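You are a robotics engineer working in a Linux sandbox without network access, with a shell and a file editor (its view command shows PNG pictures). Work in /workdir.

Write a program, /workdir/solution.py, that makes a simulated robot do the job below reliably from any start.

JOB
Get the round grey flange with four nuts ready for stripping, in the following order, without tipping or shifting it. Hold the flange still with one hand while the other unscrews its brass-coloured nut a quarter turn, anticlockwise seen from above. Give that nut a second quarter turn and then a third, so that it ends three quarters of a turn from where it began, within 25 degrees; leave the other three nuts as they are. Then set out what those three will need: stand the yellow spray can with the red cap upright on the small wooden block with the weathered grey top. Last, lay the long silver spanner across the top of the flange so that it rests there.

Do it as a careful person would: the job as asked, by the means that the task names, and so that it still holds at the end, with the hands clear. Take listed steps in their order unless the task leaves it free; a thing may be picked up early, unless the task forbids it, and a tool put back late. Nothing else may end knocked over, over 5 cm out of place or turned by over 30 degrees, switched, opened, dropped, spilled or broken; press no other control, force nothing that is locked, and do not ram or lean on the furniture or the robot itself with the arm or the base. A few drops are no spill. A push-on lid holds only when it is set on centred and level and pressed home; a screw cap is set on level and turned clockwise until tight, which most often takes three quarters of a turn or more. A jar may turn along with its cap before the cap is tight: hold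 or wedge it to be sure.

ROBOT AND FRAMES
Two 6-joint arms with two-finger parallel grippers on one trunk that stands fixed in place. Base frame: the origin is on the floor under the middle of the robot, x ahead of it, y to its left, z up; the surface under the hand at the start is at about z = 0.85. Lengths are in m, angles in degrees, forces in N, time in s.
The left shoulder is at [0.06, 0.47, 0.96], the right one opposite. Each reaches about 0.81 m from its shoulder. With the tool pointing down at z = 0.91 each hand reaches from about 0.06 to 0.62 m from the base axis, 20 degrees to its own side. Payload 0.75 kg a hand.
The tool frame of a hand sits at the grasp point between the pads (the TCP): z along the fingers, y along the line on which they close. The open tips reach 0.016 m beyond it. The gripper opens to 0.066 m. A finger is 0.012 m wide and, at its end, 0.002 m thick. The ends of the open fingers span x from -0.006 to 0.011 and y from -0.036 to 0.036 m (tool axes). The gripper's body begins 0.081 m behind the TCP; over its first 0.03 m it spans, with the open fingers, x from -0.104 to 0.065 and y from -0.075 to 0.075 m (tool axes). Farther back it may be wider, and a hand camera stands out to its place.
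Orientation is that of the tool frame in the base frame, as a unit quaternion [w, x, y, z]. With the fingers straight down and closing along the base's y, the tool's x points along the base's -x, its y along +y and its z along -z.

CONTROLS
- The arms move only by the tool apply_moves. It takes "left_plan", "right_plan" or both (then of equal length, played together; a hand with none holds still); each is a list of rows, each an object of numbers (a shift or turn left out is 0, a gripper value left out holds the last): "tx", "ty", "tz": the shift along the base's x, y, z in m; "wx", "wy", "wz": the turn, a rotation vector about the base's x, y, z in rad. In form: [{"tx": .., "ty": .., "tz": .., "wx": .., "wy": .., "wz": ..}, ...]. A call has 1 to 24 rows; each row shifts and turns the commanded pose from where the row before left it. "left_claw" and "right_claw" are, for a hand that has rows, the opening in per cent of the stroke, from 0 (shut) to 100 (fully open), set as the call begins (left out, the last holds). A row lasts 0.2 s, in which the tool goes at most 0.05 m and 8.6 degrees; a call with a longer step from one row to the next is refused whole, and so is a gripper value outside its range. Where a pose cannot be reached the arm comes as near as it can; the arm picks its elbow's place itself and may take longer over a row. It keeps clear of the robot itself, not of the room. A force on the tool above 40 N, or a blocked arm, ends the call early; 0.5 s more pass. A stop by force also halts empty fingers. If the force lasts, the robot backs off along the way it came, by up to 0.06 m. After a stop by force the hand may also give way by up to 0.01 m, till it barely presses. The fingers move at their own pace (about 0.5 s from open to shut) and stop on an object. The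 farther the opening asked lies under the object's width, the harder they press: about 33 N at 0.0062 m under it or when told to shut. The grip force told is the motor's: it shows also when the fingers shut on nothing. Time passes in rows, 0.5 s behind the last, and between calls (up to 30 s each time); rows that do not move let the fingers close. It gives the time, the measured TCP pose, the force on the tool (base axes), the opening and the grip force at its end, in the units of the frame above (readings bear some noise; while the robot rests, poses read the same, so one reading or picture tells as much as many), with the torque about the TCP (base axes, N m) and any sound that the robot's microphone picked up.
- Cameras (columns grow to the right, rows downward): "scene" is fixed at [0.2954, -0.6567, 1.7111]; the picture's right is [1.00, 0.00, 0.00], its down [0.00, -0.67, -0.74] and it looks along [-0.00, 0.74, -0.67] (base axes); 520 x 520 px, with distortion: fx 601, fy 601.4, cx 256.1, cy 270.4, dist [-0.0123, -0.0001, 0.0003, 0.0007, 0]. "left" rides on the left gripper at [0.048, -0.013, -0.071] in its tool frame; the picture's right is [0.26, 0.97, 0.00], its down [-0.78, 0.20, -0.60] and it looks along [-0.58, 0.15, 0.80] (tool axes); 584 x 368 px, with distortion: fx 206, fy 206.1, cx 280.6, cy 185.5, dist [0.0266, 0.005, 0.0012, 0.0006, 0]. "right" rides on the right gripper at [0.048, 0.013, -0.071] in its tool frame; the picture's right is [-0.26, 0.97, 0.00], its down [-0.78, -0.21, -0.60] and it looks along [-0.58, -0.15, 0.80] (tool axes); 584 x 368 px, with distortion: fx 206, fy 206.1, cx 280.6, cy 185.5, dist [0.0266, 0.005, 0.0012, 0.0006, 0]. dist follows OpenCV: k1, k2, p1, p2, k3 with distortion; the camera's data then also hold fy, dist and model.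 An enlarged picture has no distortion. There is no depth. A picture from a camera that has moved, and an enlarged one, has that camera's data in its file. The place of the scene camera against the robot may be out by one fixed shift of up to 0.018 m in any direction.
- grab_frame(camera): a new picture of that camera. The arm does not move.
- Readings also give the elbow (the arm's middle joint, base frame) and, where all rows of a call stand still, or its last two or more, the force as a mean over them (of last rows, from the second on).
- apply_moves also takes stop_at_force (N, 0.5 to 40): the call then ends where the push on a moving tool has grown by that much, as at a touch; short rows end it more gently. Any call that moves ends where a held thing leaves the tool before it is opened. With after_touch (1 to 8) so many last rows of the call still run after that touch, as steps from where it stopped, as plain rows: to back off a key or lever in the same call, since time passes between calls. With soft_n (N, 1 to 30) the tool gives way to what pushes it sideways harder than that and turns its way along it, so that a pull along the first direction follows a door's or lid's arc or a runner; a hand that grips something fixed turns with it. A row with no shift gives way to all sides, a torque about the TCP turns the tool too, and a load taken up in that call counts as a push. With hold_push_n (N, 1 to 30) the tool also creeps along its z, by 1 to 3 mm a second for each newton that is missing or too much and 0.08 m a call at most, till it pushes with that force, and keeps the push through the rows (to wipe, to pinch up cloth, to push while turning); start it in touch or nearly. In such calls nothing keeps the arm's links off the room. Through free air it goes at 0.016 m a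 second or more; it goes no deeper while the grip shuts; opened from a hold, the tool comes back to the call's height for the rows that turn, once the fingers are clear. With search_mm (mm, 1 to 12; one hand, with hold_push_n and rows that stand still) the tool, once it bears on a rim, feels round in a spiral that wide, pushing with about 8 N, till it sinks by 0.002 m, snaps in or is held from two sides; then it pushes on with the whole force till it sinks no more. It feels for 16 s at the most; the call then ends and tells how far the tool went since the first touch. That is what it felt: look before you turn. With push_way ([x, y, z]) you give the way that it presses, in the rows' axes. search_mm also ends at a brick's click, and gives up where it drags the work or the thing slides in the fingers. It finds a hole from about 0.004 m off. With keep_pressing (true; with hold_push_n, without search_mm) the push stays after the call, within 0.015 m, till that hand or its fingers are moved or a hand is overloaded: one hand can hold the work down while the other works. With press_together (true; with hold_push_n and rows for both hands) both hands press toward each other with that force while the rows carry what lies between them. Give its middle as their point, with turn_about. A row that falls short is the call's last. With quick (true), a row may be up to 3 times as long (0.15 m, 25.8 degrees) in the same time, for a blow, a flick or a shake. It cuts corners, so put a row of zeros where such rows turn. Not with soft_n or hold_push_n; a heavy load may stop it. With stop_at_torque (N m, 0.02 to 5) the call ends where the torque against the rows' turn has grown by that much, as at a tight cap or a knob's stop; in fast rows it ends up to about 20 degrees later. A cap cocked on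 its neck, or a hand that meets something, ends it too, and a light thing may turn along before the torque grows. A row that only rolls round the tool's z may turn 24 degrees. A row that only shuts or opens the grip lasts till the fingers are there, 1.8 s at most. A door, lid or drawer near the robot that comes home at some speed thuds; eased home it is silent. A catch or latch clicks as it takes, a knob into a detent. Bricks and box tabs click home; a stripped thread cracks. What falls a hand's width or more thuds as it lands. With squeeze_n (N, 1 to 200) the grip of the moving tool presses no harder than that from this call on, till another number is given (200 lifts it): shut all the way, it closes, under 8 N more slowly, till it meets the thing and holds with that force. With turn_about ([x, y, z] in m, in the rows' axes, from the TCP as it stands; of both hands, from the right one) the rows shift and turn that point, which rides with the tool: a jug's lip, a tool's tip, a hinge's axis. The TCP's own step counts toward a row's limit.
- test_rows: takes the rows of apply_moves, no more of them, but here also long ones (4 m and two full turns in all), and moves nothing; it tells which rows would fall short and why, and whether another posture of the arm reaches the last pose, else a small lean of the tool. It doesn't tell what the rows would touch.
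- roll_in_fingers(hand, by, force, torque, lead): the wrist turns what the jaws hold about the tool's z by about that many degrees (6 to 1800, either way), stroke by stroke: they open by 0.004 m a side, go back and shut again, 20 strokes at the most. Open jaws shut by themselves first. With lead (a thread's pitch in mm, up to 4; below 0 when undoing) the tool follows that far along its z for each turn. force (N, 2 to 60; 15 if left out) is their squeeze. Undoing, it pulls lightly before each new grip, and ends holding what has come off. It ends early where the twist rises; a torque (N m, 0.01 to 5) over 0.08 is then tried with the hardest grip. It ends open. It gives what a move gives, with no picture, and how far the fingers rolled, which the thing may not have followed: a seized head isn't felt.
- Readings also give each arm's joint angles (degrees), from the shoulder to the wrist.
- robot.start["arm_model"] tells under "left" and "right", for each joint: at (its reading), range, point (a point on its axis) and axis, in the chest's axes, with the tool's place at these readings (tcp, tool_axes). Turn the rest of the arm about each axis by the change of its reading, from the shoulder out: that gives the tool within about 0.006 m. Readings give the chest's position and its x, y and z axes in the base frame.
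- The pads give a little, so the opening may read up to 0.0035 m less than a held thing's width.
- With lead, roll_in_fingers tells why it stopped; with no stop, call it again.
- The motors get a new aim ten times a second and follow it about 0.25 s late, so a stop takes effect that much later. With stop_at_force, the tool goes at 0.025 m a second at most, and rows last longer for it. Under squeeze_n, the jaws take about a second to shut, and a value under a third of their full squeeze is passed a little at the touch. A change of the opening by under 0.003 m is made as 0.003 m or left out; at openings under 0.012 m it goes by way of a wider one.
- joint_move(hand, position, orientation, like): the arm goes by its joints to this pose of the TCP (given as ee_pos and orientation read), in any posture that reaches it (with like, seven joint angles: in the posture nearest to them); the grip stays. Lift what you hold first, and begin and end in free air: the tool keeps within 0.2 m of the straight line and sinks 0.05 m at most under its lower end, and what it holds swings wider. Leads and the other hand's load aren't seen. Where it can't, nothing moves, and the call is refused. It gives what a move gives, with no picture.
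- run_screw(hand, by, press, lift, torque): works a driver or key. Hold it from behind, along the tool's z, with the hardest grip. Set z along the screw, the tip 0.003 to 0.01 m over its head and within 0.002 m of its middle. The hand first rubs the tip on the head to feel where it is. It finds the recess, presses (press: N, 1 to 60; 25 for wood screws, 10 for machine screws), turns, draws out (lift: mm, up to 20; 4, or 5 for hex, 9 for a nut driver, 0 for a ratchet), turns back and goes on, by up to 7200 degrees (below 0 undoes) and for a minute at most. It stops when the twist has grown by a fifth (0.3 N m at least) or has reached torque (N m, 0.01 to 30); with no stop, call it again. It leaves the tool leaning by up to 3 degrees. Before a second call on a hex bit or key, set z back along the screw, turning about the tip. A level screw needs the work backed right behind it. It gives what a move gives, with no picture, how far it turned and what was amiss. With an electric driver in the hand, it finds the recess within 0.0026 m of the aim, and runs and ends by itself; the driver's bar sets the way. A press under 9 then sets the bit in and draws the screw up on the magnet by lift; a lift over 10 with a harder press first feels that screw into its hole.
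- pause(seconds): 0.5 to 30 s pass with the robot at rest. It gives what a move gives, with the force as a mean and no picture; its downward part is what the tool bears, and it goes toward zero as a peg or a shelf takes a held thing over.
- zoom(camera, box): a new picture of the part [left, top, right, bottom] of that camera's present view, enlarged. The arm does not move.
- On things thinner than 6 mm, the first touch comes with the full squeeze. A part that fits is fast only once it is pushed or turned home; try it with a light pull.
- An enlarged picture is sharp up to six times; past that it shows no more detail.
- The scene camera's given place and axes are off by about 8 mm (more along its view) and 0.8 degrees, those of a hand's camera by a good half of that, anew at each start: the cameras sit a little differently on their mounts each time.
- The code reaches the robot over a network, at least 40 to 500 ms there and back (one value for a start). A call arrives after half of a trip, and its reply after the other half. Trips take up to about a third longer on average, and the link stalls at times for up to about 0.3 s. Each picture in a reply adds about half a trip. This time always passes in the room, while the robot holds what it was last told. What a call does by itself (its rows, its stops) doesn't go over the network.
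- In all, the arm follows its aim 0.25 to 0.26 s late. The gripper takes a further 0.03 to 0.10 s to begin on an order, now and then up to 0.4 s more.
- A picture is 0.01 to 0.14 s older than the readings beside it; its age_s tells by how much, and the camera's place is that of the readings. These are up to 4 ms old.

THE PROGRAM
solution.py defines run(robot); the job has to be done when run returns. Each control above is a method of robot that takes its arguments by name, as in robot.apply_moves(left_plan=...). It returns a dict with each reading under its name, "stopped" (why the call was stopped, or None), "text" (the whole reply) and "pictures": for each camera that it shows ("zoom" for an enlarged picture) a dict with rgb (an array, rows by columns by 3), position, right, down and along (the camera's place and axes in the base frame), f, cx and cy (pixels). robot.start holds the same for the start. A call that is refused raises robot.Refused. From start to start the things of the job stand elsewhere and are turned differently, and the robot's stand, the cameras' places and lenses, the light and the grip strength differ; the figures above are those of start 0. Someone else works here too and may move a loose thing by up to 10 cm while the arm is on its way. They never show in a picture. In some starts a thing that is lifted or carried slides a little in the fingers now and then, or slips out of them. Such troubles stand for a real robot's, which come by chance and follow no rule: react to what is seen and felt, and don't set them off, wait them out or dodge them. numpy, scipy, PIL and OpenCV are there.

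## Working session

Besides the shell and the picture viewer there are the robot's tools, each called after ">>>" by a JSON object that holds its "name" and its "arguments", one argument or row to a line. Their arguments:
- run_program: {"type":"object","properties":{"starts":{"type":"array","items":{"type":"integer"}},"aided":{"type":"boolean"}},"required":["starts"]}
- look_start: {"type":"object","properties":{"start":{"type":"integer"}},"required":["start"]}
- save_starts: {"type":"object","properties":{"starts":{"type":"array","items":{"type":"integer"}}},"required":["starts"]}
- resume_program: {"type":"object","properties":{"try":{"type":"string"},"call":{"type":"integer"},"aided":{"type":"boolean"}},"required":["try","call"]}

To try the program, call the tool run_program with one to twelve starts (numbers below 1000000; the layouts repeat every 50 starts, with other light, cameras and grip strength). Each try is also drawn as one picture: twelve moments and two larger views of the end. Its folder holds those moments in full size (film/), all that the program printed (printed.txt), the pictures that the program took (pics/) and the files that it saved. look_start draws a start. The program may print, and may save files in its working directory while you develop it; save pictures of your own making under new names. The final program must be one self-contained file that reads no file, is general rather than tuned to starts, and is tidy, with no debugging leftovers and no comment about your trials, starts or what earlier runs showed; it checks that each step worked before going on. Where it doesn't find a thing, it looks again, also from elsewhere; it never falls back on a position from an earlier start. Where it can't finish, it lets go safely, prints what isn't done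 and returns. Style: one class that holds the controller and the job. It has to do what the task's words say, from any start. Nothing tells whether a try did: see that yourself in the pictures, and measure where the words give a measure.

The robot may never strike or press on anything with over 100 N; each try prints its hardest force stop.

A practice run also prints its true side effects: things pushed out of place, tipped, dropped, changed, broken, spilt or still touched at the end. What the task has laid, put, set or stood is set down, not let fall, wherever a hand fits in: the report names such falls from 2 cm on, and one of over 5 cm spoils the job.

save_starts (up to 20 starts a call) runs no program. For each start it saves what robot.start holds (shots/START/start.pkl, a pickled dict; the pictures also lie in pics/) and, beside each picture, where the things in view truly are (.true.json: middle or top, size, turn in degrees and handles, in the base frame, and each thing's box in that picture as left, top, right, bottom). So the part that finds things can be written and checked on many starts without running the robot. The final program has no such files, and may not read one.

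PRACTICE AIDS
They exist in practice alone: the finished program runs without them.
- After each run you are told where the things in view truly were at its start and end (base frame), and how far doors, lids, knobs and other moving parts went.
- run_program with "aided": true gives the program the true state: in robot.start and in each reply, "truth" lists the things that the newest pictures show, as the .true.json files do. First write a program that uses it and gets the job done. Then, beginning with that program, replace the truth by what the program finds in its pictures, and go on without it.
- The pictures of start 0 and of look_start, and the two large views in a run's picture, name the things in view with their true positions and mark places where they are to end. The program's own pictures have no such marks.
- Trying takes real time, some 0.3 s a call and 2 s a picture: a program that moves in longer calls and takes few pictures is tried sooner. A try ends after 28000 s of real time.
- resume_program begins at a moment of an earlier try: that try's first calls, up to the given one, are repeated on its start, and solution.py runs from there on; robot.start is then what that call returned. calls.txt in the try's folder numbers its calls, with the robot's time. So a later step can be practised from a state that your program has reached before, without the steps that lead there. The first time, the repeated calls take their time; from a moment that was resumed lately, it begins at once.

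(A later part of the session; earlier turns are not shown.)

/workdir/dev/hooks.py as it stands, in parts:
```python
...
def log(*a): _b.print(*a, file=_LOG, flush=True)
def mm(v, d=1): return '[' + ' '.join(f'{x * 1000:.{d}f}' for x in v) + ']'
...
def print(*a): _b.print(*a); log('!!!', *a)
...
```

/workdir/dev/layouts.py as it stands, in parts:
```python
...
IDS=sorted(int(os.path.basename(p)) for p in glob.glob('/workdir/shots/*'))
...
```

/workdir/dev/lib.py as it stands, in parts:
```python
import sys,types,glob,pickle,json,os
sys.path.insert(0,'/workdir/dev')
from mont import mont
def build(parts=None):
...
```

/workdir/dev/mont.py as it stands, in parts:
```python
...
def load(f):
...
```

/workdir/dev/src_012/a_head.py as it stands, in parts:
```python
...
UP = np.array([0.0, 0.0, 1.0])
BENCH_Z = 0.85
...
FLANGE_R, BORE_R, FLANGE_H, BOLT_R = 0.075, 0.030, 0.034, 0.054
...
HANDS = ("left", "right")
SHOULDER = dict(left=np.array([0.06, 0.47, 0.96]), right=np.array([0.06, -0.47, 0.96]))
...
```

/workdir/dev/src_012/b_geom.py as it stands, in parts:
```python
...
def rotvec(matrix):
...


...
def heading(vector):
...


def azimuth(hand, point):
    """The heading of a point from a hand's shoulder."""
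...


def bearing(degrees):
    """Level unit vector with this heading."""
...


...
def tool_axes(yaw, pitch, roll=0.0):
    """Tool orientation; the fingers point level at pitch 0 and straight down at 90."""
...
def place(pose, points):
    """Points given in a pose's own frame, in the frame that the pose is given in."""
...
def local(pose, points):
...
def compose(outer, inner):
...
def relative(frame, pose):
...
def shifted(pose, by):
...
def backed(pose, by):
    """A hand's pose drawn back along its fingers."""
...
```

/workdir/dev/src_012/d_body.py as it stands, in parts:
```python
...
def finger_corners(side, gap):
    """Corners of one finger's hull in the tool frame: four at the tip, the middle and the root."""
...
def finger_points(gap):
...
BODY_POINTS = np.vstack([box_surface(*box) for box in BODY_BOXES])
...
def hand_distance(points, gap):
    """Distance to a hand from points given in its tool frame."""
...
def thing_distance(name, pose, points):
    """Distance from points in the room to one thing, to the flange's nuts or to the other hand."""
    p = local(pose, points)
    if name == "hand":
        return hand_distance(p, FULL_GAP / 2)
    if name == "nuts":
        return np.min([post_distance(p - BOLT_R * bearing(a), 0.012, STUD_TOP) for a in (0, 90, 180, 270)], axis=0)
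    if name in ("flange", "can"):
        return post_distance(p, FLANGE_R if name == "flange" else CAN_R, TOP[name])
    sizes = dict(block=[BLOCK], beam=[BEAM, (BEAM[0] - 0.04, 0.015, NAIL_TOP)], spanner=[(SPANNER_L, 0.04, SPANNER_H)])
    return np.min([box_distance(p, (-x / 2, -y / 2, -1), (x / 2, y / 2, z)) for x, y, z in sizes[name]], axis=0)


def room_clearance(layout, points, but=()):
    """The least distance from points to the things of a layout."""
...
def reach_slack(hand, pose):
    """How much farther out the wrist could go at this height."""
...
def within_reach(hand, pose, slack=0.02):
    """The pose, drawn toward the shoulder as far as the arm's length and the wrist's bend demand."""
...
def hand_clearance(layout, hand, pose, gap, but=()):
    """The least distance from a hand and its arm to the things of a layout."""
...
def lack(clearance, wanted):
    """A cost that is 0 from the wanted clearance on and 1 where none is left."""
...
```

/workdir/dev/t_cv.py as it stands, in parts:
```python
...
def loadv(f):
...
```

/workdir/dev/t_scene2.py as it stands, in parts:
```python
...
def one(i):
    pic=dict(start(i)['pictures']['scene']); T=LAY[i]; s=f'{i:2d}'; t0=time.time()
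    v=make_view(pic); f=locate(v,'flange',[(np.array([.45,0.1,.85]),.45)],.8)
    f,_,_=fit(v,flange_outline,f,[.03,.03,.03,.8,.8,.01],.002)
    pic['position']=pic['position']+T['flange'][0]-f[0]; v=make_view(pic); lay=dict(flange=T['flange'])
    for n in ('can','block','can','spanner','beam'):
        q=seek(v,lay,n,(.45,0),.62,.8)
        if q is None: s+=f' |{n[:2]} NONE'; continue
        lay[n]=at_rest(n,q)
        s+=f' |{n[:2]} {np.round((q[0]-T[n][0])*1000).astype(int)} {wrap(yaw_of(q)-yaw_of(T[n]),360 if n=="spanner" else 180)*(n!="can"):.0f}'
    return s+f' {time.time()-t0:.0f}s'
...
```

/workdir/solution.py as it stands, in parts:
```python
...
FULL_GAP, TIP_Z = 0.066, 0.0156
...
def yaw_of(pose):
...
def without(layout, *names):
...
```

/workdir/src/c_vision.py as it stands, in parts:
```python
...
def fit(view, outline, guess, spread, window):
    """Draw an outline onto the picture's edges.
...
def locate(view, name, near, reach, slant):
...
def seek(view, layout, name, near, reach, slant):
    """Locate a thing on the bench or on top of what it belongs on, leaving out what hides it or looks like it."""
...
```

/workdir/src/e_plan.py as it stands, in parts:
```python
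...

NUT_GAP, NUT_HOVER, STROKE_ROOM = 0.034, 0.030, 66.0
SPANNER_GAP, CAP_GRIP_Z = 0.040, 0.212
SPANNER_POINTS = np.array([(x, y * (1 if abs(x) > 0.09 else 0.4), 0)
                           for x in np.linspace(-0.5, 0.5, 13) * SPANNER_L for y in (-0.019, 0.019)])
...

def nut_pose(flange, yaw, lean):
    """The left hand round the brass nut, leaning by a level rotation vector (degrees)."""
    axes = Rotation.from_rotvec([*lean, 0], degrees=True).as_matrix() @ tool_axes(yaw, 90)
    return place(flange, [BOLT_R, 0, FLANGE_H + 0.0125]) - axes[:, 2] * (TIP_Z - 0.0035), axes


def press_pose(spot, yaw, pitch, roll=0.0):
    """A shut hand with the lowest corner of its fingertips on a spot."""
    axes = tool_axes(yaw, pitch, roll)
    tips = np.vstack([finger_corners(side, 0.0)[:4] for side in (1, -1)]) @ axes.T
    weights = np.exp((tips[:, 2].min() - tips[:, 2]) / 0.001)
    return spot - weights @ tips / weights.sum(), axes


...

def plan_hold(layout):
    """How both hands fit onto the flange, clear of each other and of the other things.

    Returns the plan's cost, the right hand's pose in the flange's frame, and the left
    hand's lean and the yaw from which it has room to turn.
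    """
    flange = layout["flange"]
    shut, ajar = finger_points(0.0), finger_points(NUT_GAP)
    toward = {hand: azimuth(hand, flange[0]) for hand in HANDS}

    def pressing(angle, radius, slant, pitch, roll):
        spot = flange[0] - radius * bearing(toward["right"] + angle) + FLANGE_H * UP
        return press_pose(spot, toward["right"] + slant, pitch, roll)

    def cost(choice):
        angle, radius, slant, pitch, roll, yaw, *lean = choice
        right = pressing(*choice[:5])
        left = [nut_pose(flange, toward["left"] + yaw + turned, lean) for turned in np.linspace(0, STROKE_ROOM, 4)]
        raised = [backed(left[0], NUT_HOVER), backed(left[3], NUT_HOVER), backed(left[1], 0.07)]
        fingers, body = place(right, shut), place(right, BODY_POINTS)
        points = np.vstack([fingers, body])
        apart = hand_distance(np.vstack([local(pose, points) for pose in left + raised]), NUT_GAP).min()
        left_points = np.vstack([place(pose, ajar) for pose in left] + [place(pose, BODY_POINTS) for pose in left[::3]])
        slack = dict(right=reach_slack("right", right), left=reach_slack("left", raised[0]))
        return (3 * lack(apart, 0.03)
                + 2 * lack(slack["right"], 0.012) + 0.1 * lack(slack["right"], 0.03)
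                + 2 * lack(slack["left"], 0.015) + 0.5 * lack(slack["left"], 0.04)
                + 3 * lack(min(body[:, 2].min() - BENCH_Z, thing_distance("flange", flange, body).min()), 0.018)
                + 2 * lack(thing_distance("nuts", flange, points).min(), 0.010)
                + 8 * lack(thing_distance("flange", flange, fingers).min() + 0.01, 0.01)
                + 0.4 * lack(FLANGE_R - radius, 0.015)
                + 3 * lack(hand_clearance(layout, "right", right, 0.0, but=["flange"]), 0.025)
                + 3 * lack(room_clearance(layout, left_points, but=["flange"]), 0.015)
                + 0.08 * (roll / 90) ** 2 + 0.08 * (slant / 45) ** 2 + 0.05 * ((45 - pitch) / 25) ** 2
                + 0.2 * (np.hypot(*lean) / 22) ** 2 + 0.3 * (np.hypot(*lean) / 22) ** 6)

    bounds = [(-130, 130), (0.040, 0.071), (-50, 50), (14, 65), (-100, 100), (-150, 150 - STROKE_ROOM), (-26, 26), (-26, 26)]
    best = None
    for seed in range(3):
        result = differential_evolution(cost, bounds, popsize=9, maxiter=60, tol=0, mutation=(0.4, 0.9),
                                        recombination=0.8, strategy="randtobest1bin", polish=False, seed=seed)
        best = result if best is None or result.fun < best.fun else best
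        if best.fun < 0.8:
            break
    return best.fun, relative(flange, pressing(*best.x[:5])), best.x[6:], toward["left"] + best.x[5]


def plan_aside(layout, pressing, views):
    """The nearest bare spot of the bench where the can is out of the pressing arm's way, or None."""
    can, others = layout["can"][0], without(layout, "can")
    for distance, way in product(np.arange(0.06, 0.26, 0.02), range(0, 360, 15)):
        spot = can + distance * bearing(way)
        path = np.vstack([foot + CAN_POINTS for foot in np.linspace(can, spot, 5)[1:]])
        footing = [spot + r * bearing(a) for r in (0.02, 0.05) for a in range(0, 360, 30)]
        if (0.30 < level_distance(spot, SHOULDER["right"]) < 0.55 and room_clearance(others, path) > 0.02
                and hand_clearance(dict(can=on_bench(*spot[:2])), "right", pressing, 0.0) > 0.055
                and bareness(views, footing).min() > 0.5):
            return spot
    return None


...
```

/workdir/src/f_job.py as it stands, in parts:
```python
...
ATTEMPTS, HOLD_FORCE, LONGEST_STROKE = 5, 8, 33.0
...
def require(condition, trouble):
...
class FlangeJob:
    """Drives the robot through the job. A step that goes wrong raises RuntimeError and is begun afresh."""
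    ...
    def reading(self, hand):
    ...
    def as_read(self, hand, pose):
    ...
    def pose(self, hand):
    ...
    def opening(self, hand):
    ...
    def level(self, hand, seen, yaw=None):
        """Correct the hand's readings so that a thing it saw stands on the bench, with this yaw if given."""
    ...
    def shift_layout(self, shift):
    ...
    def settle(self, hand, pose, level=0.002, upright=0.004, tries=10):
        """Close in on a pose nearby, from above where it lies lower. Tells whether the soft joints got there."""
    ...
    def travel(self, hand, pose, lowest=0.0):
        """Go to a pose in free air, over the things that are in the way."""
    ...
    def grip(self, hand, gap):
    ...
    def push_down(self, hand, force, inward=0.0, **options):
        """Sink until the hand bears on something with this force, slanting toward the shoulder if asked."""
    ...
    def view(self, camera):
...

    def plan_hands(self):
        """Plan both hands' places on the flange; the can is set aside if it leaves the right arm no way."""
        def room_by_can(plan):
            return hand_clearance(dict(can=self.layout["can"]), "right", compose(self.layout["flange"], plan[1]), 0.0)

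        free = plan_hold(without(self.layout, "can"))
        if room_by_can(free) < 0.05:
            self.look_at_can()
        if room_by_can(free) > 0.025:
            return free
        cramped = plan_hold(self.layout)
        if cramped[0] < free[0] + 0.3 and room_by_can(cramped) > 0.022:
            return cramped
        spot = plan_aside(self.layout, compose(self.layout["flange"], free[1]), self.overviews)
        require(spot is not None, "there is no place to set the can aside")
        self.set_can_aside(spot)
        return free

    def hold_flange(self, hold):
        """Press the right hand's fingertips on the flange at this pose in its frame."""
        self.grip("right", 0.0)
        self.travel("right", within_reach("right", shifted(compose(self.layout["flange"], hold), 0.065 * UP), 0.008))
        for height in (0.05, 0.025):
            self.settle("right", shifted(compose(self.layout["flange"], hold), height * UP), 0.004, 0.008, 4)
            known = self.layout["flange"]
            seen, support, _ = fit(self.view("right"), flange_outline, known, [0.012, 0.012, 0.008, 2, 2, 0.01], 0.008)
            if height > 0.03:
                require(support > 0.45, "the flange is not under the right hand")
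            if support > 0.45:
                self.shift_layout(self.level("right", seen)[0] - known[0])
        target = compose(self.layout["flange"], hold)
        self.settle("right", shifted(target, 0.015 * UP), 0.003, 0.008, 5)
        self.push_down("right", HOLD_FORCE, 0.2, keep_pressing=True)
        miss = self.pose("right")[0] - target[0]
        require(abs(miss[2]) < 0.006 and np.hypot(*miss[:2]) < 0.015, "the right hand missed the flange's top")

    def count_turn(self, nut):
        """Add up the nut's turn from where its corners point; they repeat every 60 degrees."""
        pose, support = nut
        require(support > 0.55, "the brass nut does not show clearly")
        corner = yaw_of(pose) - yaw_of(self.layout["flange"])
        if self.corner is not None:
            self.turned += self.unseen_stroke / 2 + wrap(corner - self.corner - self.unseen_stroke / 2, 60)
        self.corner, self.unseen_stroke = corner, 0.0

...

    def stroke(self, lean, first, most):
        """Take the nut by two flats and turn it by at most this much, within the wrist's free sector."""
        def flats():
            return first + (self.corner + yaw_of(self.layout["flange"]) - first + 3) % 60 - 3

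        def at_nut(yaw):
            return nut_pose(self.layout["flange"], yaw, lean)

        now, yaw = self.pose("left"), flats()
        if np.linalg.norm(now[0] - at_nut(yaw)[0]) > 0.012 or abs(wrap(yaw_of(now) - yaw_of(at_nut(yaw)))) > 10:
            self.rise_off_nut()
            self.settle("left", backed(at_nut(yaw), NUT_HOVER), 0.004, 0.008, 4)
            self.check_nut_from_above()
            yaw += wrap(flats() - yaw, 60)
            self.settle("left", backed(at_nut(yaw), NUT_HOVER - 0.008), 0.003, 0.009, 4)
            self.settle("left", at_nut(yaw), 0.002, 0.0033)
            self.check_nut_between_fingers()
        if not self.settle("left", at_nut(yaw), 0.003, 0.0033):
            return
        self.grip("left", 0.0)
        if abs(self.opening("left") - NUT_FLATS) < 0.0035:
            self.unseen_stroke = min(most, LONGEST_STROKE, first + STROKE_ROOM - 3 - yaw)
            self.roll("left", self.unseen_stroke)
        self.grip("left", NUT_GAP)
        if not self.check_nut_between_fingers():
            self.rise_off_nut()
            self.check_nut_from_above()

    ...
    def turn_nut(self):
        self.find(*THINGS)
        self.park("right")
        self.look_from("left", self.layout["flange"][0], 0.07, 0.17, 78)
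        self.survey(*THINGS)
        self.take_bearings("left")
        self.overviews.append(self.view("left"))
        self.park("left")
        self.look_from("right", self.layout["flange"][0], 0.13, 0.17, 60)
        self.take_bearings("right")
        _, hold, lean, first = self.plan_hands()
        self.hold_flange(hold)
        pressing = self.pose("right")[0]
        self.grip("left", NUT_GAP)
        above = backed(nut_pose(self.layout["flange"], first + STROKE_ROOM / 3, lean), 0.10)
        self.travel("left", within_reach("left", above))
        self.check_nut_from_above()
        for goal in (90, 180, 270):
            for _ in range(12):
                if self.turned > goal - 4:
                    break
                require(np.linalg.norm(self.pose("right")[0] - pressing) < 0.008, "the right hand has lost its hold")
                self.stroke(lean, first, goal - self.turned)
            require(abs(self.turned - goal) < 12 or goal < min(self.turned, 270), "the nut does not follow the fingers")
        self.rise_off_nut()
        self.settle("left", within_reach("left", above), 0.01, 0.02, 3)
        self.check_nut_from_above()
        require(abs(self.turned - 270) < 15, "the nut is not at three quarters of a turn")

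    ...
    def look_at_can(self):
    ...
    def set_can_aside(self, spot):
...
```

```bash
cd /workdir; python3 - <<'E'
def sub(f,a,b):
    s=open(f).read(); assert s.count(a)==1,(f,a,s.count(a)); open(f,'w').write(s.replace(a,b))
V='src/c_vision.py'; J='src/f_job.py'; P='src/e_plan.py'
sub(P,'NUT_GAP, NUT_HOVER, STROKE_ROOM = 0.034, 0.030, 66.0\n','NUT_GAP, NUT_HOVER, STROKE_ROOM = 0.034, 0.030, 66.0\nPRESS_DEPTH = 0.04  # how far below a surface the soft arm aims when it presses on it\n')
sub(P,'''        slack = dict(right=reach_slack("right", right), left=reach_slack("left", raised[0]))
        return (3 * lack(apart, 0.03)
                + 2 * lack(slack["right"], 0.012) + 0.1 * lack(slack["right"], 0.03)
''','''        slack = dict(right=reach_slack("right", right), left=reach_slack("left", raised[0]))
        return (3 * lack(apart, 0.03)
                + 2 * lack(slack["right"], 0.010) + 0.1 * lack(slack["right"], 0.03)
                + 0.1 * lack(reach_slack("right", shifted(right, -PRESS_DEPTH * UP)), 0.008)
''')
sub(P,'0.4 * lack(FLANGE_R - radius, 0.015)','1.0 * lack(FLANGE_R - radius, 0.016)')
E
cd dev; export OMP_NUM_THREADS=1; time python3 t_plan2.py 23 6 11 14 17 26 7 0 29 22 32 10
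```

```text
23 d859 cost  4.80 spot  111 r 0.071 slant   0 pitch 25 roll  -8 slack   5 beam  -1 blk  -1 can -25 nuts 10 hands  66 | yaw  -19 lean  0 slack 85 37s
 6 d779 cost  2.36 spot   22 r 0.065 slant -10 pitch 44 roll  55 slack  36 beam  16 blk  16 can  31 nuts 11 hands  10 | yaw -152 lean 20 slack 42 36s
11 d863 cost  2.48 spot  164 r 0.070 slant  -3 pitch 21 roll -45 slack   4 beam  19 blk  23 can  83 nuts  9 hands  90 | yaw  -41 lean  0 slack 51 38s
14 d808 cost  2.17 spot  -35 r 0.067 slant -16 pitch 25 roll -42 slack  12 beam  28 blk  51 can -11 nuts 19 hands  10 | yaw  -61 lean 18 slack 19 37s
17 d747 cost  1.39 spot  -64 r 0.065 slant -40 pitch 24 roll  -2 slack  33 beam 115 blk  23 can 124 nuts 11 hands  22 | yaw   -8 lean 23 slack 12 38s
26 d829 cost  1.17 spot  -64 r 0.065 slant  11 pitch 32 roll -20 slack  10 beam  13 blk  13 can  -2 nuts 10 hands  32 | yaw   19 lean 17 slack 24 39s
 7 d768 cost  1.03 spot  -50 r 0.063 slant -32 pitch 24 roll -45 slack  19 beam  64 blk  57 can 152 nuts 23 hands  18 | yaw -167 lean 17 slack 20 39s
 0 d811 cost  0.84 spot -154 r 0.062 slant -22 pitch 36 roll  44 slack  10 beam  16 blk  16 can -36 nuts 12 hands  43 | yaw  -90 lean 17 slack 23 38s
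29 d790 cost  0.67 spot  -60 r 0.061 slant -26 pitch 27 roll -27 slack  25 beam  35 blk 106 can 120 nuts 11 hands  23 | yaw  -48 lean 18 slack 16 13s
22 d736 cost  0.54 spot   50 r 0.063 slant   2 pitch 26 roll  48 slack 106 beam  24 blk  32 can -26 nuts 24 hands  21 | yaw -115 lean 14 slack 103 12s
32 d783 cost  0.43 spot  149 r 0.058 slant -11 pitch 37 roll -17 slack  22 beam  25 blk  63 can  32 nuts 10 hands  47 | yaw  -24 lean 19 slack 17 13s
10 d799 cost  0.42 spot  -63 r 0.062 slant -26 pitch 27 roll -12 slack  14 beam  45 blk  25 can 164 nuts 10 hands  26 | yaw  -47 lean 16 slack 27 14s
real	2m58.439s
user	5m47.199s
sys	0m0.128s
```

```bash
cd /workdir/dev; cat mont.py; cat topview.py | head -50; python3 - <<'E'
import pickle,numpy as np
L=pickle.load(open('lay.pkl','rb'))
for i,l in sorted(L.items()):
    print(i,' '.join(f"{n[:2]}({p[0][0]:.3f},{p[0][1]:.3f},{np.degrees(np.arctan2(p[1][1,0],p[1][0,0])):.0f})" for n,p in l.items()))
E
```

```text
import sys, pickle, numpy as np
from PIL import Image, ImageDraw
def load(f):
    if f.endswith('.pkl'): return Image.fromarray(pickle.load(open(f,'rb'))['rgb'])
    return Image.open(f).convert('RGB')
def mont(ims,out,cols=3,labels=None,scale=1):
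    ims=[Image.fromarray(i) if isinstance(i,np.ndarray) else i for i in ims]
    if scale!=1: ims=[i.resize((int(i.width*scale),int(i.height*scale)),Image.LANCZOS) for i in ims]
    w=max(i.width for i in ims);h=max(i.height for i in ims); rows=-(-len(ims)//cols)
    M=Image.new('RGB',(w*min(cols,len(ims)),h*rows))
    for k,i in enumerate(ims):
        M.paste(i,((k%cols)*w,(k//cols)*h))
        if labels:
            d=ImageDraw.Draw(M); d.rectangle([(k%cols)*w,(k//cols)*h,(k%cols)*w+6*len(str(labels[k]))+6,(k//cols)*h+13],fill=(0,0,0)); d.text(((k%cols)*w+3,(k//cols)*h+1),str(labels[k]),fill=(255,255,0))
    M.save(out)
if __name__=='__main__':
    out,cols,scale=sys.argv[1],int(sys.argv[2]),float(sys.argv[3]); fs=sys.argv[4:]
    mont([load(f) for f in fs],out,cols,['/'.join(f.split('/')[-3:]).replace('runs/','').replace('pics/','') for f in fs],scale)
from lib import *
LAY=pickle.load(open('/workdir/dev/lay.pkl','rb'))
def top(lay,poses=(),S=900,x0=.2,y0=.45,W=560,H=700):
    im=np.full((H,W,3),235,np.uint8)
    px=lambda p:np.c_[(np.atleast_2d(p)[:,0]-x0)*S,(y0-np.atleast_2d(p)[:,1])*S].astype(np.int32)
    def rect(pose,l,w,c): cv2.fillConvexPoly(im,px(place(pose,[(l/2,w/2,0),(-l/2,w/2,0),(-l/2,-w/2,0),(l/2,-w/2,0)])),c)
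    rect(lay['beam'],*BEAM[:2],(230,200,150)); rect(lay['block'],*BLOCK[:2],(150,140,130)); rect(lay['spanner'],SPANNER_L,.015,(120,120,160))
    f=lay['flange']; c=lambda p,r,col:cv2.circle(im,tuple(map(int,px(p)[0])),int(r*S),col,-1)
    c(f[0],FLANGE_R,(130,140,150)); c(f[0],BORE_R,(235,235,235))
    for a in (0,90,180,270): c(place(f,BOLT_R*bearing(a)),.011,(220,170,0) if a==0 else (60,60,60))
    if 'can' in lay: c(lay['can'][0],CAN_R,(220,30,30))
    for P,gap,col in poses:
        for side in (1,-1): cv2.polylines(im,[cv2.convexHull(px(place(P,finger_corners(side,gap))))],True,col,1)
        for lo,hi in BODY_BOXES: cv2.polylines(im,[cv2.convexHull(px(place(P,list(product(*zip(lo,hi))))))],True,col,1)
    return im
if __name__=='__main__':
    ims=[]
    for i in map(int,sys.argv[1:]):
        lay=LAY[i]; cost,rel,lean,yaw=plan_hold({k:v for k,v in lay.items() if k!='can'})[:4]
        ims.append(top(lay,[(compose(lay['flange'],rel),0,(0,0,255)),(nut_pose(lay['flange'],yaw+30,lean),NUT_GAP,(0,140,0))]))
    mont(ims,'dev/m.png',3,sys.argv[1:],.8)
0 fl(0.567,0.163,17) ca(0.290,-0.157,-124) bl(0.377,-0.007,68) sp(0.397,0.290,-76) be(0.540,-0.190,90)
1 fl(0.533,0.185,48) ca(0.421,-0.227,75) bl(0.294,-0.062,-178) sp(0.360,0.460,115) be(0.540,-0.190,90)
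2 fl(0.490,0.148,15) ca(0.335,-0.303,-4) bl(0.262,-0.039,-119) sp(0.304,0.401,50) be(0.540,-0.190,90)
3 fl(0.458,0.180,-37) ca(0.332,-0.282,-149) bl(0.395,-0.028,136) sp(0.318,0.445,162) be(0.540,-0.140,90)
4 fl(0.499,0.142,-113) ca(0.430,-0.318,-88) bl(0.266,-0.090,-43) sp(0.324,0.424,115) be(0.540,-0.190,90)
5 fl(0.514,0.183,-20) ca(0.338,-0.275,-63) bl(0.279,-0.046,157) sp(0.326,0.509,125) be(0.540,-0.140,90)
6 fl(0.546,0.139,-147) ca(0.376,-0.209,-173) bl(0.372,0.061,99) sp(0.238,0.301,-80) be(0.540,-0.190,90)
7 fl(0.553,0.119,-135) ca(0.420,-0.241,-78) bl(0.396,-0.090,-46) sp(0.318,0.364,-7) be(0.540,-0.190,90)
8 fl(0.499,0.189,16) ca(0.341,-0.235,-145) bl(0.353,-0.047,-166) sp(0.348,0.452,-106) be(0.540,-0.140,90)
9 fl(0.386,0.037,144) ca(0.340,-0.248,-140) bl(0.338,-0.121,167) sp(0.355,0.275,139) be(0.540,-0.190,90)
10 fl(0.548,0.163,-102) ca(0.434,-0.266,-57) bl(0.381,-0.012,-171) sp(0.269,0.367,-104) be(0.540,-0.190,90)
11 fl(0.540,0.247,60) ca(0.388,-0.214,-104) bl(0.333,0.026,-6) sp(0.363,0.356,100) be(0.540,-0.140,90)
12 fl(0.472,0.181,63) ca(0.311,-0.179,-63) bl(0.306,0.041,-108) sp(0.348,0.423,-37) be(0.540,-0.140,90)
13 fl(0.535,0.148,101) ca(0.377,-0.356,19) bl(0.297,-0.027,-46) sp(0.256,0.319,110) be(0.540,-0.190,90)
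14 fl(0.587,0.143,-149) ca(0.287,-0.217,129) bl(0.280,-0.020,29) sp(0.261,0.233,-101) be(0.540,-0.190,90)
15 fl(0.578,0.026,157) ca(0.391,-0.366,-8) bl(0.324,-0.126,67) sp(0.392,0.238,99) be(0.590,-0.340,90)
16 fl(0.562,0.113,123) ca(0.463,-0.224,116) bl(0.332,-0.227,-111) sp(0.315,0.237,-98) be(0.590,-0.240,90)
17 fl(0.555,0.090,-111) ca(0.364,-0.317,89) bl(0.359,-0.037,16) sp(0.282,0.191,101) be(0.590,-0.240,90)
18 fl(0.356,0.203,180) ca(0.371,-0.238,26) bl(0.383,0.004,-51) sp(0.355,0.493,99) be(0.590,-0.140,90)
19 fl(0.513,0.204,49) ca(0.442,-0.244,17) bl(0.304,-0.180,-136) sp(0.315,0.252,-79) be(0.540,-0.190,90)
20 fl(0.501,0.177,-44) ca(0.392,-0.266,147) bl(0.418,-0.066,13) sp(0.384,0.341,90) be(0.590,-0.240,90)
21 fl(0.508,0.176,68) ca(0.423,-0.304,-29) bl(0.320,-0.162,21) sp(0.346,0.422,148) be(0.590,-0.190,90)
22 fl(0.465,0.145,-137) ca(0.298,-0.230,-2) bl(0.403,-0.153,69) sp(0.258,0.245,-98) be(0.540,-0.190,90)
23 fl(0.558,0.230,133) ca(0.295,-0.249,-116) bl(0.367,0.056,43) sp(0.426,0.444,88) be(0.540,-0.140,90)
24 fl(0.404,0.142,72) ca(0.370,-0.336,-165) bl(0.271,-0.069,-127) sp(0.241,0.299,91) be(0.540,-0.190,90)
25 fl(0.496,0.142,-29) ca(0.439,-0.124,-28) bl(0.258,-0.067,-150) sp(0.315,0.176,-84) be(0.540,-0.190,90)
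26 fl(0.558,0.193,-49) ca(0.351,-0.235,76) bl(0.383,0.062,-36) sp(0.332,0.330,139) be(0.590,-0.140,90)
27 fl(0.463,0.129,-49) ca(0.365,-0.137,8) bl(0.265,-0.029,-95) sp(0.347,0.417,-105) be(0.540,-0.190,90)
28 fl(0.535,0.136,81) ca(0.387,-0.365,46) bl(0.350,-0.012,-73) sp(0.359,0.410,-34) be(0.590,-0.240,90)
29 fl(0.560,0.141,-102) ca(0.364,-0.336,75) bl(0.299,-0.132,-67) sp(0.321,0.298,-99) be(0.540,-0.190,90)
30 fl(0.569,0.101,105) ca(0.418,-0.313,-143) bl(0.301,-0.048,-66) sp(0.371,0.393,-62) be(0.590,-0.240,90)
31 fl(0.327,0.114,96) ca(0.316,-0.227,-157) bl(0.343,-0.058,-178) sp(0.320,0.427,-72) be(0.540,-0.190,90)
32 fl(0.573,0.121,35) ca(0.335,-0.263,60) bl(0.295,0.000,79) sp(0.370,0.316,-60) be(0.540,-0.190,90)
33 fl(0.422,0.135,-146) ca(0.326,-0.263,139) bl(0.405,-0.096,-74) sp(0.276,0.300,-90) be(0.590,-0.240,90)
34 fl(0.486,0.212,57) ca(0.361,-0.322,19) bl(0.343,-0.097,7) sp(0.329,0.188,-84) be(0.540,-0.190,90)
```

```bash
cd /workdir; export OMP_NUM_THREADS=1; (python3 dev/topview.py 23 6 11); python3 dev/mont.py dev/m2.png 3 1 shots/23/pics/*scene.png shots/6/pics/*scene.png shots/11/pics/*scene.png; ls shots/23 shots/23/pics
```

```text
shots/23:
pics
start.pkl

shots/23/pics:
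000_left.json
000_left.png
000_left.true.json
000_right.json
000_right.png
000_right.true.json
000_scene.json
000_scene.png
000_scene.true.json
```

View /workdir/dev/m.png

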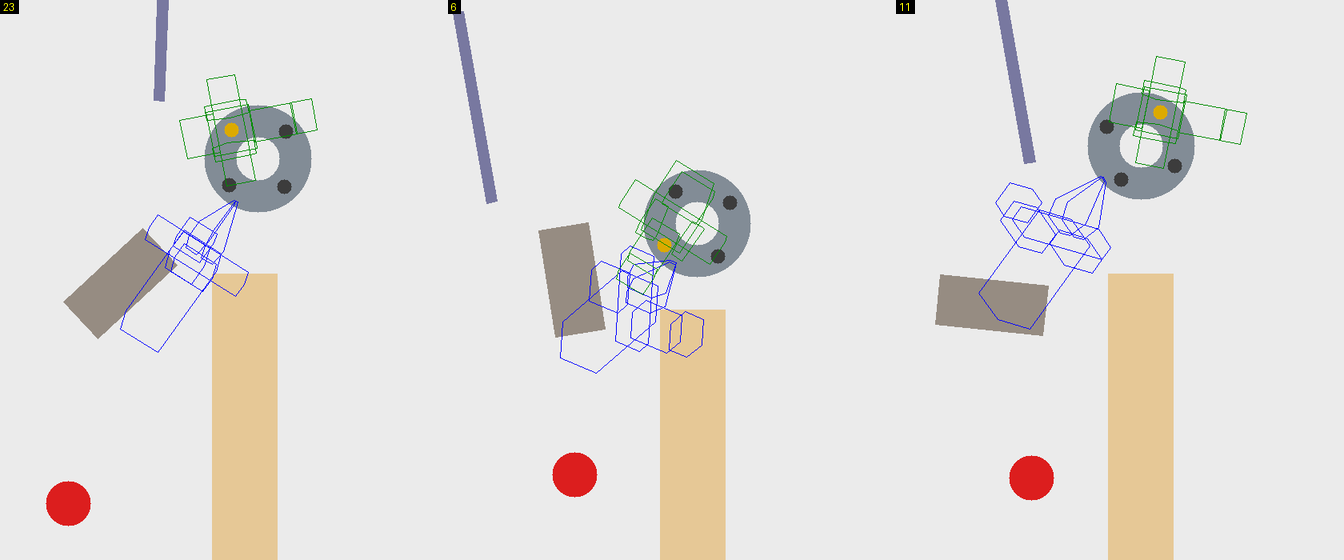

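View /workdir/dev/m2.png

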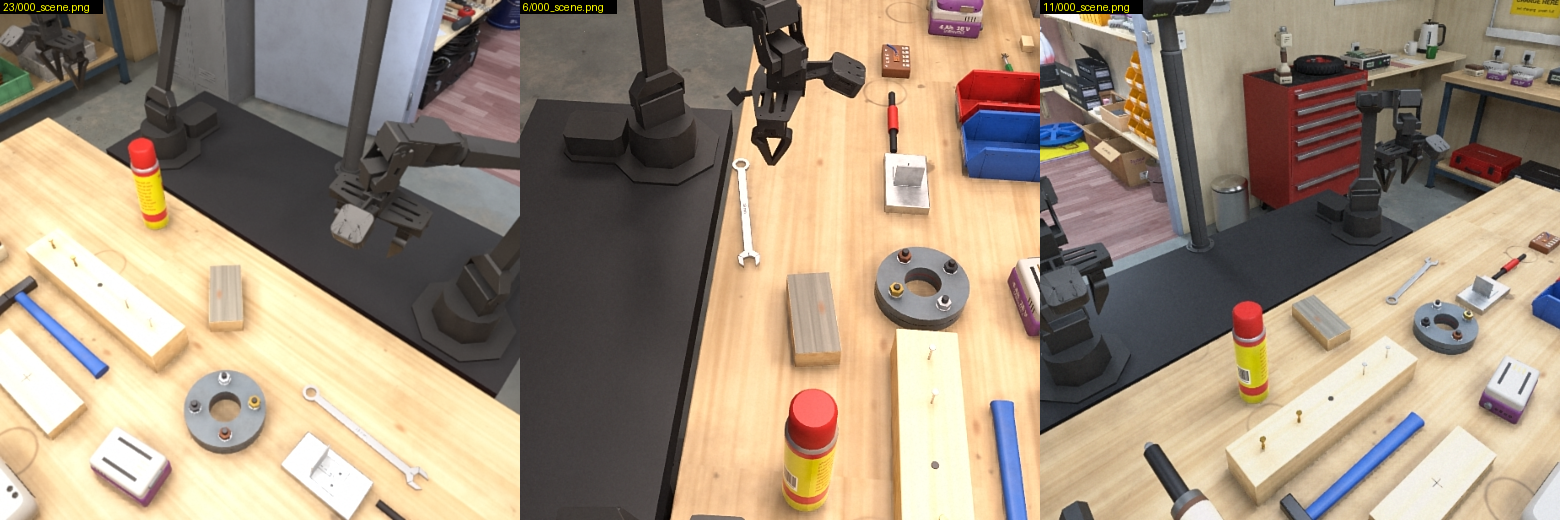

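```bash
cd /workdir; python3 - <<'E'
def sub(f,a,b):
    s=open(f).read(); assert s.count(a)==1,(f,a,s.count(a)); open(f,'w').write(s.replace(a,b))
V='src/c_vision.py'; J='src/f_job.py'; P='src/e_plan.py'
sub(P,'''def press_pose(spot, yaw, pitch, roll=0.0):
    """A shut hand with the lowest corner of its fingertips on a spot."""
    axes = tool_axes(yaw, pitch, roll)
    tips = np.vstack([finger_corners(side, 0.0)[:4] for side in (1, -1)]) @ axes.T
''','''def press_pose(spot, yaw, pitch, roll=0.0, gap=0.0):
    """A hand with the lowest corner of its fingertips on a spot."""
    axes = tool_axes(yaw, pitch, roll)
    tips = np.vstack([finger_corners(side, gap)[:4] for side in (1, -1)]) @ axes.T
''')
s=open(P).read(); a=s.index('def plan_hold'); b=s.index('def plan_aside')
s=s[:a]+'''def plan_hold(layout):
    """How both hands fit onto the flange, clear of each other and of the other things."""
    flange, ajar = layout["flange"], finger_points(NUT_GAP)
    toward = {hand: azimuth(hand, flange[0]) for hand in HANDS}

    def pressing(gap, angle, radius, slant, pitch, roll):
        spot = flange[0] - radius * bearing(toward["right"] + angle) + FLANGE_H * UP
        return press_pose(spot, toward["right"] + slant, pitch, roll, gap)

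    def cost(choice, gap):
        angle, radius, slant, pitch, roll, yaw, *lean = choice
        right = pressing(gap, *choice[:5])
        left = [nut_pose(flange, toward["left"] + yaw + turned, lean) for turned in np.linspace(0, STROKE_ROOM, 4)]
        raised = [backed(left[0], NUT_HOVER), backed(left[3], NUT_HOVER), backed(left[1], 0.07)]
        fingers, body = place(right, finger_points(gap)), place(right, BODY_POINTS)
        points = np.vstack([fingers, body])
        apart = hand_distance(np.vstack([local(pose, points) for pose in left + raised]), NUT_GAP).min()
        left_points = np.vstack([place(pose, ajar) for pose in left] + [place(pose, BODY_POINTS) for pose in left[::3]])
        slack = dict(right=reach_slack("right", right), left=reach_slack("left", raised[0]))
        return (3 * lack(apart, 0.03)
                + 2 * lack(slack["right"], 0.010) + 0.1 * lack(slack["right"], 0.03)
                + 0.1 * lack(reach_slack("right", shifted(right, -PRESS_DEPTH * UP)), 0.008)
                + 2 * lack(slack["left"], 0.015) + 0.5 * lack(slack["left"], 0.04)
                + 3 * lack(min(body[:, 2].min() - BENCH_Z, thing_distance("flange", flange, body).min()), 0.018)
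                + 2 * lack(thing_distance("nuts", flange, points).min(), 0.010)
                + 8 * lack(thing_distance("flange", flange, fingers).min() + 0.01, 0.01)
                + 1.0 * lack(FLANGE_R - radius, 0.016)
                + 3 * lack(hand_clearance(layout, "right", right, gap, but=["flange"]), 0.025)
                + 3 * lack(room_clearance(layout, left_points, but=["flange"]), 0.015)
                + 0.08 * (roll / 90) ** 2 + 0.08 * (slant / 45) ** 2 + 0.05 * ((45 - pitch) / 25) ** 2
                + 0.2 * (np.hypot(*lean) / 22) ** 2 + 0.3 * (np.hypot(*lean) / 22) ** 6)

    plans = []
    for seed, (gap, rolls) in enumerate([(0.0, (-100, 100)), (WIDE_GAP, (15, 110)), (WIDE_GAP, (-110, -15))] * 2):
        bounds = [(-130, 130), (0.040, 0.071), (-50, 50), (14, 65), rolls, (-150, 150 - STROKE_ROOM), (-26, 26), (-26, 26)]
        best = differential_evolution(cost, bounds, args=(gap,), popsize=9, maxiter=60, tol=0, mutation=(0.4, 0.9),
                                      recombination=0.8, strategy="randtobest1bin", polish=False, seed=seed)
        plans.append(Hold(best.fun, relative(flange, pressing(gap, *best.x[:5])), gap, best.x[6:], toward["left"] + best.x[5]))
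        if DEBUG: print(seed, round(best.fun, 2))
        if best.fun < 0.6:
            break
    return min(plans, key=lambda plan: plan.cost)


'''+s[b:]
s=s.replace('''

def nut_pose''','''WIDE_GAP = 0.062
DEBUG = 0

# The right hand's pose in the flange's frame and its opening; the left hand's lean and the yaw from which it has room.
Hold = namedtuple("Hold", "cost pose gap lean yaw")


def nut_pose''',1)
open(P,'w').write(s)
E
cat > dev/t_plan.py <<'E'
from lib import *
from layouts import IDS
import time
LAY=pickle.load(open('/workdir/dev/lay.pkl','rb'))
def report(lay,res):
    cost,rel,gap,lean,yaw=res; f=lay['flange']; P=compose(f,rel); z=P[1][:,2]
    tips=place(P,np.vstack([finger_corners(s,gap)[:4] for s in (1,-1)])); tip=tips[tips[:,2].argmin()]; lt=local(f,tip)
    pts=place(P,np.vstack([finger_points(gap),BODY_POINTS]))
    cl={n:thing_distance(n,lay[n],pts).min() for n in ('beam','block')}
    hh=min(hand_distance(local(nut_pose(f,y,lean),pts),NUT_GAP).min() for y in yaw+np.linspace(0,STROKE_ROOM,12))
    pitch=np.degrees(np.arcsin(-z[2])); roll=np.degrees(rotvec(tool_axes(heading(z),pitch).T@P[1]))[2]
    return (f"cost {cost:5.2f} gap {gap*1000:2.0f} r {np.hypot(*lt[:2]):.3f} slant {heading(z)-heading(tip-SHOULDER['right']):3.0f} pitch {pitch:2.0f} roll {roll:3.0f} slack {reach_slack('right',P)*1000:3.0f} bench {(place(P,BODY_POINTS)[:,2].min()-.85)*1000:2.0f} "
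      f"beam {cl['beam']*1000:3.0f} blk {cl['block']*1000:3.0f} can {hand_clearance({'can':lay['can']},'right',P,gap)*1000:3.0f} nuts {thing_distance('nuts',f,pts).min()*1000:2.0f} hands {hh*1000:3.0f} | yaw {yaw:4.0f} lean {np.hypot(*lean):2.0f} slack {reach_slack('left',nut_pose(f,yaw,lean))*1000:2.0f}")
E
cd dev; export OMP_NUM_THREADS=1; time python3 t_plan2.py 23 6 11 14 17 26 7 0 29 22
```

```text
23 d859 cost  2.90 gap 62 r 0.067 slant   3 pitch 15 roll -102 slack   8 bench 14 beam   4 blk   4 can -25 nuts  9 hands  29 | yaw  -15 lean  2 slack 86 74s
 6 d779 cost  2.36 gap  0 r 0.068 slant -10 pitch 44 roll  55 slack  36 bench 50 beam  16 blk  16 can  31 nuts 11 hands  10 | yaw -152 lean 20 slack 42 76s
11 d863 cost  1.10 gap 62 r 0.071 slant   3 pitch 14 roll  42 slack   7 bench 17 beam  23 blk  23 can  80 nuts  9 hands  72 | yaw   15 lean  0 slack 51 75s
14 d808 cost  2.18 gap  0 r 0.070 slant -16 pitch 24 roll -42 slack  13 bench 15 beam  28 blk  50 can -10 nuts 20 hands  12 | yaw  -61 lean 19 slack 19 75s
17 d747 cost  1.22 gap 62 r 0.066 slant -39 pitch 19 roll  29 slack  11 bench 17 beam 124 blk  21 can 136 nuts 10 hands  23 | yaw  -64 lean 21 slack 13 73s
26 d829 cost  1.00 gap 62 r 0.066 slant  -0 pitch 14 roll  53 slack   9 bench 17 beam  67 blk  17 can  50 nuts  9 hands  33 | yaw   24 lean 16 slack 28 73s
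 7 d768 cost  1.07 gap 62 r 0.066 slant -30 pitch 15 roll  38 slack  15 bench 16 beam  68 blk  66 can 158 nuts 26 hands  17 | yaw  -68 lean 14 slack 19 76s
 0 d811 cost  0.47 gap 62 r 0.055 slant -17 pitch 25 roll  29 slack  10 bench 27 beam  21 blk  21 can -25 nuts 10 hands  36 | yaw  -50 lean 17 slack 23 25s
29 d790 cost  0.55 gap 62 r 0.062 slant -22 pitch 18 roll  30 slack  24 bench 17 beam  47 blk  85 can 128 nuts 13 hands  25 | yaw  -56 lean 18 slack 19 25s
22 d736 cost  0.54 gap  0 r 0.065 slant   2 pitch 26 roll  48 slack 106 bench 17 beam  24 blk  32 can -26 nuts 24 hands  21 | yaw -115 lean 14 slack 103 12s
real	4m57.909s
user	9m37.098s
sys	0m0.120s
```

```bash
cd /workdir; python3 - <<'E'
def sub(f,a,b):
    s=open(f).read(); assert s.count(a)==1,(f,a,s.count(a)); open(f,'w').write(s.replace(a,b))
V='src/c_vision.py'; J='src/f_job.py'; P='src/e_plan.py'; D='src/d_body.py'
sub(P,'DEBUG = 0\n',''); sub(P,'        if DEBUG: print(seed, round(best.fun, 2))\n','')
sub(D,'hand_distance(p, FULL_GAP / 2)','hand_distance(p, FULL_GAP)')
sub(P,'def plan_aside(layout, pressing, views):','def plan_aside(layout, hold, views):')
sub(P,'''    can, others = layout["can"][0], without(layout, "can")
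''','''    can, others, pressing = layout["can"][0], without(layout, "can"), compose(layout["flange"], hold.pose)
''')
sub(P,'"right", pressing, 0.0) > 0.055','"right", pressing, hold.gap) > 0.055')
s=open(J).read(); a=s.index('    def plan_hands'); b=s.index('    def count_turn')
s=s[:a]+'''    def plan_hands(self):
        """Plan both hands' places on the flange; the can is set aside if it leaves the right arm no way."""
        def room_by_can(hold):
            return hand_clearance(dict(can=self.layout["can"]), "right", compose(self.layout["flange"], hold.pose), hold.gap)

        free = plan_hold(without(self.layout, "can"))
        if room_by_can(free) < 0.05:
            self.look_at_can()
        if room_by_can(free) > 0.025:
            return free
        cramped = plan_hold(self.layout)
        if cramped.cost < free.cost + 0.3 and room_by_can(cramped) > 0.022:
            return cramped
        spot = plan_aside(self.layout, free, self.overviews)
        require(spot is not None, "there is no place to set the can aside")
        self.set_can_aside(spot)
        return free

    def hold_flange(self, hold):
        """Press the right hand's fingertips on the flange."""
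        def target(height):
            return shifted(compose(self.layout["flange"], hold.pose), height * UP)

        self.grip("right", hold.gap)
        self.travel("right", within_reach("right", target(0.065), 0.008))
        for height in (0.05, 0.025):
            self.settle("right", target(height), 0.004, 0.008, 4)
            known = self.layout["flange"]
            seen, support, _ = fit(self.view("right"), flange_outline, known, [0.012, 0.012, 0.008, 2, 2, 0.01], 0.008)
            if height > 0.03:
                require(support > 0.45, "the flange is not under the right hand")
            if support > 0.45:
                self.shift_layout(self.level("right", seen)[0] - known[0])
        self.settle("right", target(0.012), 0.002, 0.007, 6)
        short = max(0.003 - reach_slack("right", self.as_read("right", target(-PRESS_DEPTH))), 0)
        self.push_down("right", HOLD_FORCE, short / PRESS_DEPTH, keep_pressing=True)
        miss = self.pose("right")[0] - target(0)[0]
        require(abs(miss[2]) < 0.006 and np.hypot(*miss[:2]) < 0.015, "the right hand missed the flange's top")

'''+s[b:]
open(J,'w').write(s)
sub(J,'_, hold, lean, first = self.plan_hands()','hold = self.plan_hands()')
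sub(J,'first + STROKE_ROOM / 3, lean), 0.10)','hold.yaw + STROKE_ROOM / 3, hold.lean), 0.10)')
sub(J,'self.stroke(lean, first, goal - self.turned)','self.stroke(hold, goal - self.turned)')
sub(J,'def stroke(self, lean, first, most):','def stroke(self, hold, most):')
sub(J,'return first + (self.corner + yaw_of(self.layout["flange"]) - first + 3) % 60 - 3','return hold.yaw + (self.corner + yaw_of(self.layout["flange"]) - hold.yaw + 3) % 60 - 3')
sub(J,'return nut_pose(self.layout["flange"], yaw, lean)','return nut_pose(self.layout["flange"], yaw, hold.lean)')
sub(J,'first + STROKE_ROOM - 3 - yaw)','hold.yaw + STROKE_ROOM - 3 - yaw)')
sub(J,'if not self.settle("left", at_nut(yaw), 0.003, 0.0033):','if not self.settle("left", at_nut(yaw), 0.0025, 0.0033):')
E
cat >> dev/hooks.py <<'E'
_hold = FlangeJob.hold_flange
def hold_flange(self, hold):
    try: _hold(self, hold)
    finally:
        f = self.layout['flange']; P = self.pose('right'); t = local(f, place(P, np.vstack([finger_corners(s, self.opening('right'))[:4] for s in (1, -1)]))); t = t[t[:, 2].argmin()]
        log('  = hold miss', mm(P[0] - compose(f, hold.pose)[0]), 'tip r', mm([np.hypot(*t[:2]), t[2] - FLANGE_H]), 'slack', mm([reach_slack('right', self.reading('right'))]))
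FlangeJob.hold_flange = hold_flange
E
python3 dev/mk.py full.py; python3 -m pyflakes solution.py 2>/dev/null | head; cd dev; sed -i "s/locate(v,'flange',\[(np.array(\[.45,0.1,.85\]),.45)\],.8)/locate(v,'flange',np.array([.45,0.1,.85]),.45,.8)/" t_scene2.py; cat > t_seek.py <<'E'
from t_cv import *
for f,n in [('012_start7/v188_scene','can'),('012_start7/v187_scene','can'),('012_start0/v391_scene','can'),('012_start0/v347_scene','block')]:
    v=loadv('/workdir/runs/'+f+'.pkl'); L=v['layout']
    if n=='block': L['can']=locate(v,'can',L['can'][0],.05,3)
    q=seek(v,L,n,L[n][0],.14,.8); print(f,q and (q[0]*1000).round(),(L['block'][0]*1000).round())
E
python3 t_seek.py
```

```text
012_start7/v188_scene [386. -89. 888.] [387. -83. 850.]
012_start7/v187_scene [386. -89. 889.] [387. -82. 850.]
012_start0/v391_scene [343.   3. 887.] [339.   4. 850.]
012_start0/v347_scene [340.   4. 850.] [340.   4. 850.]
```

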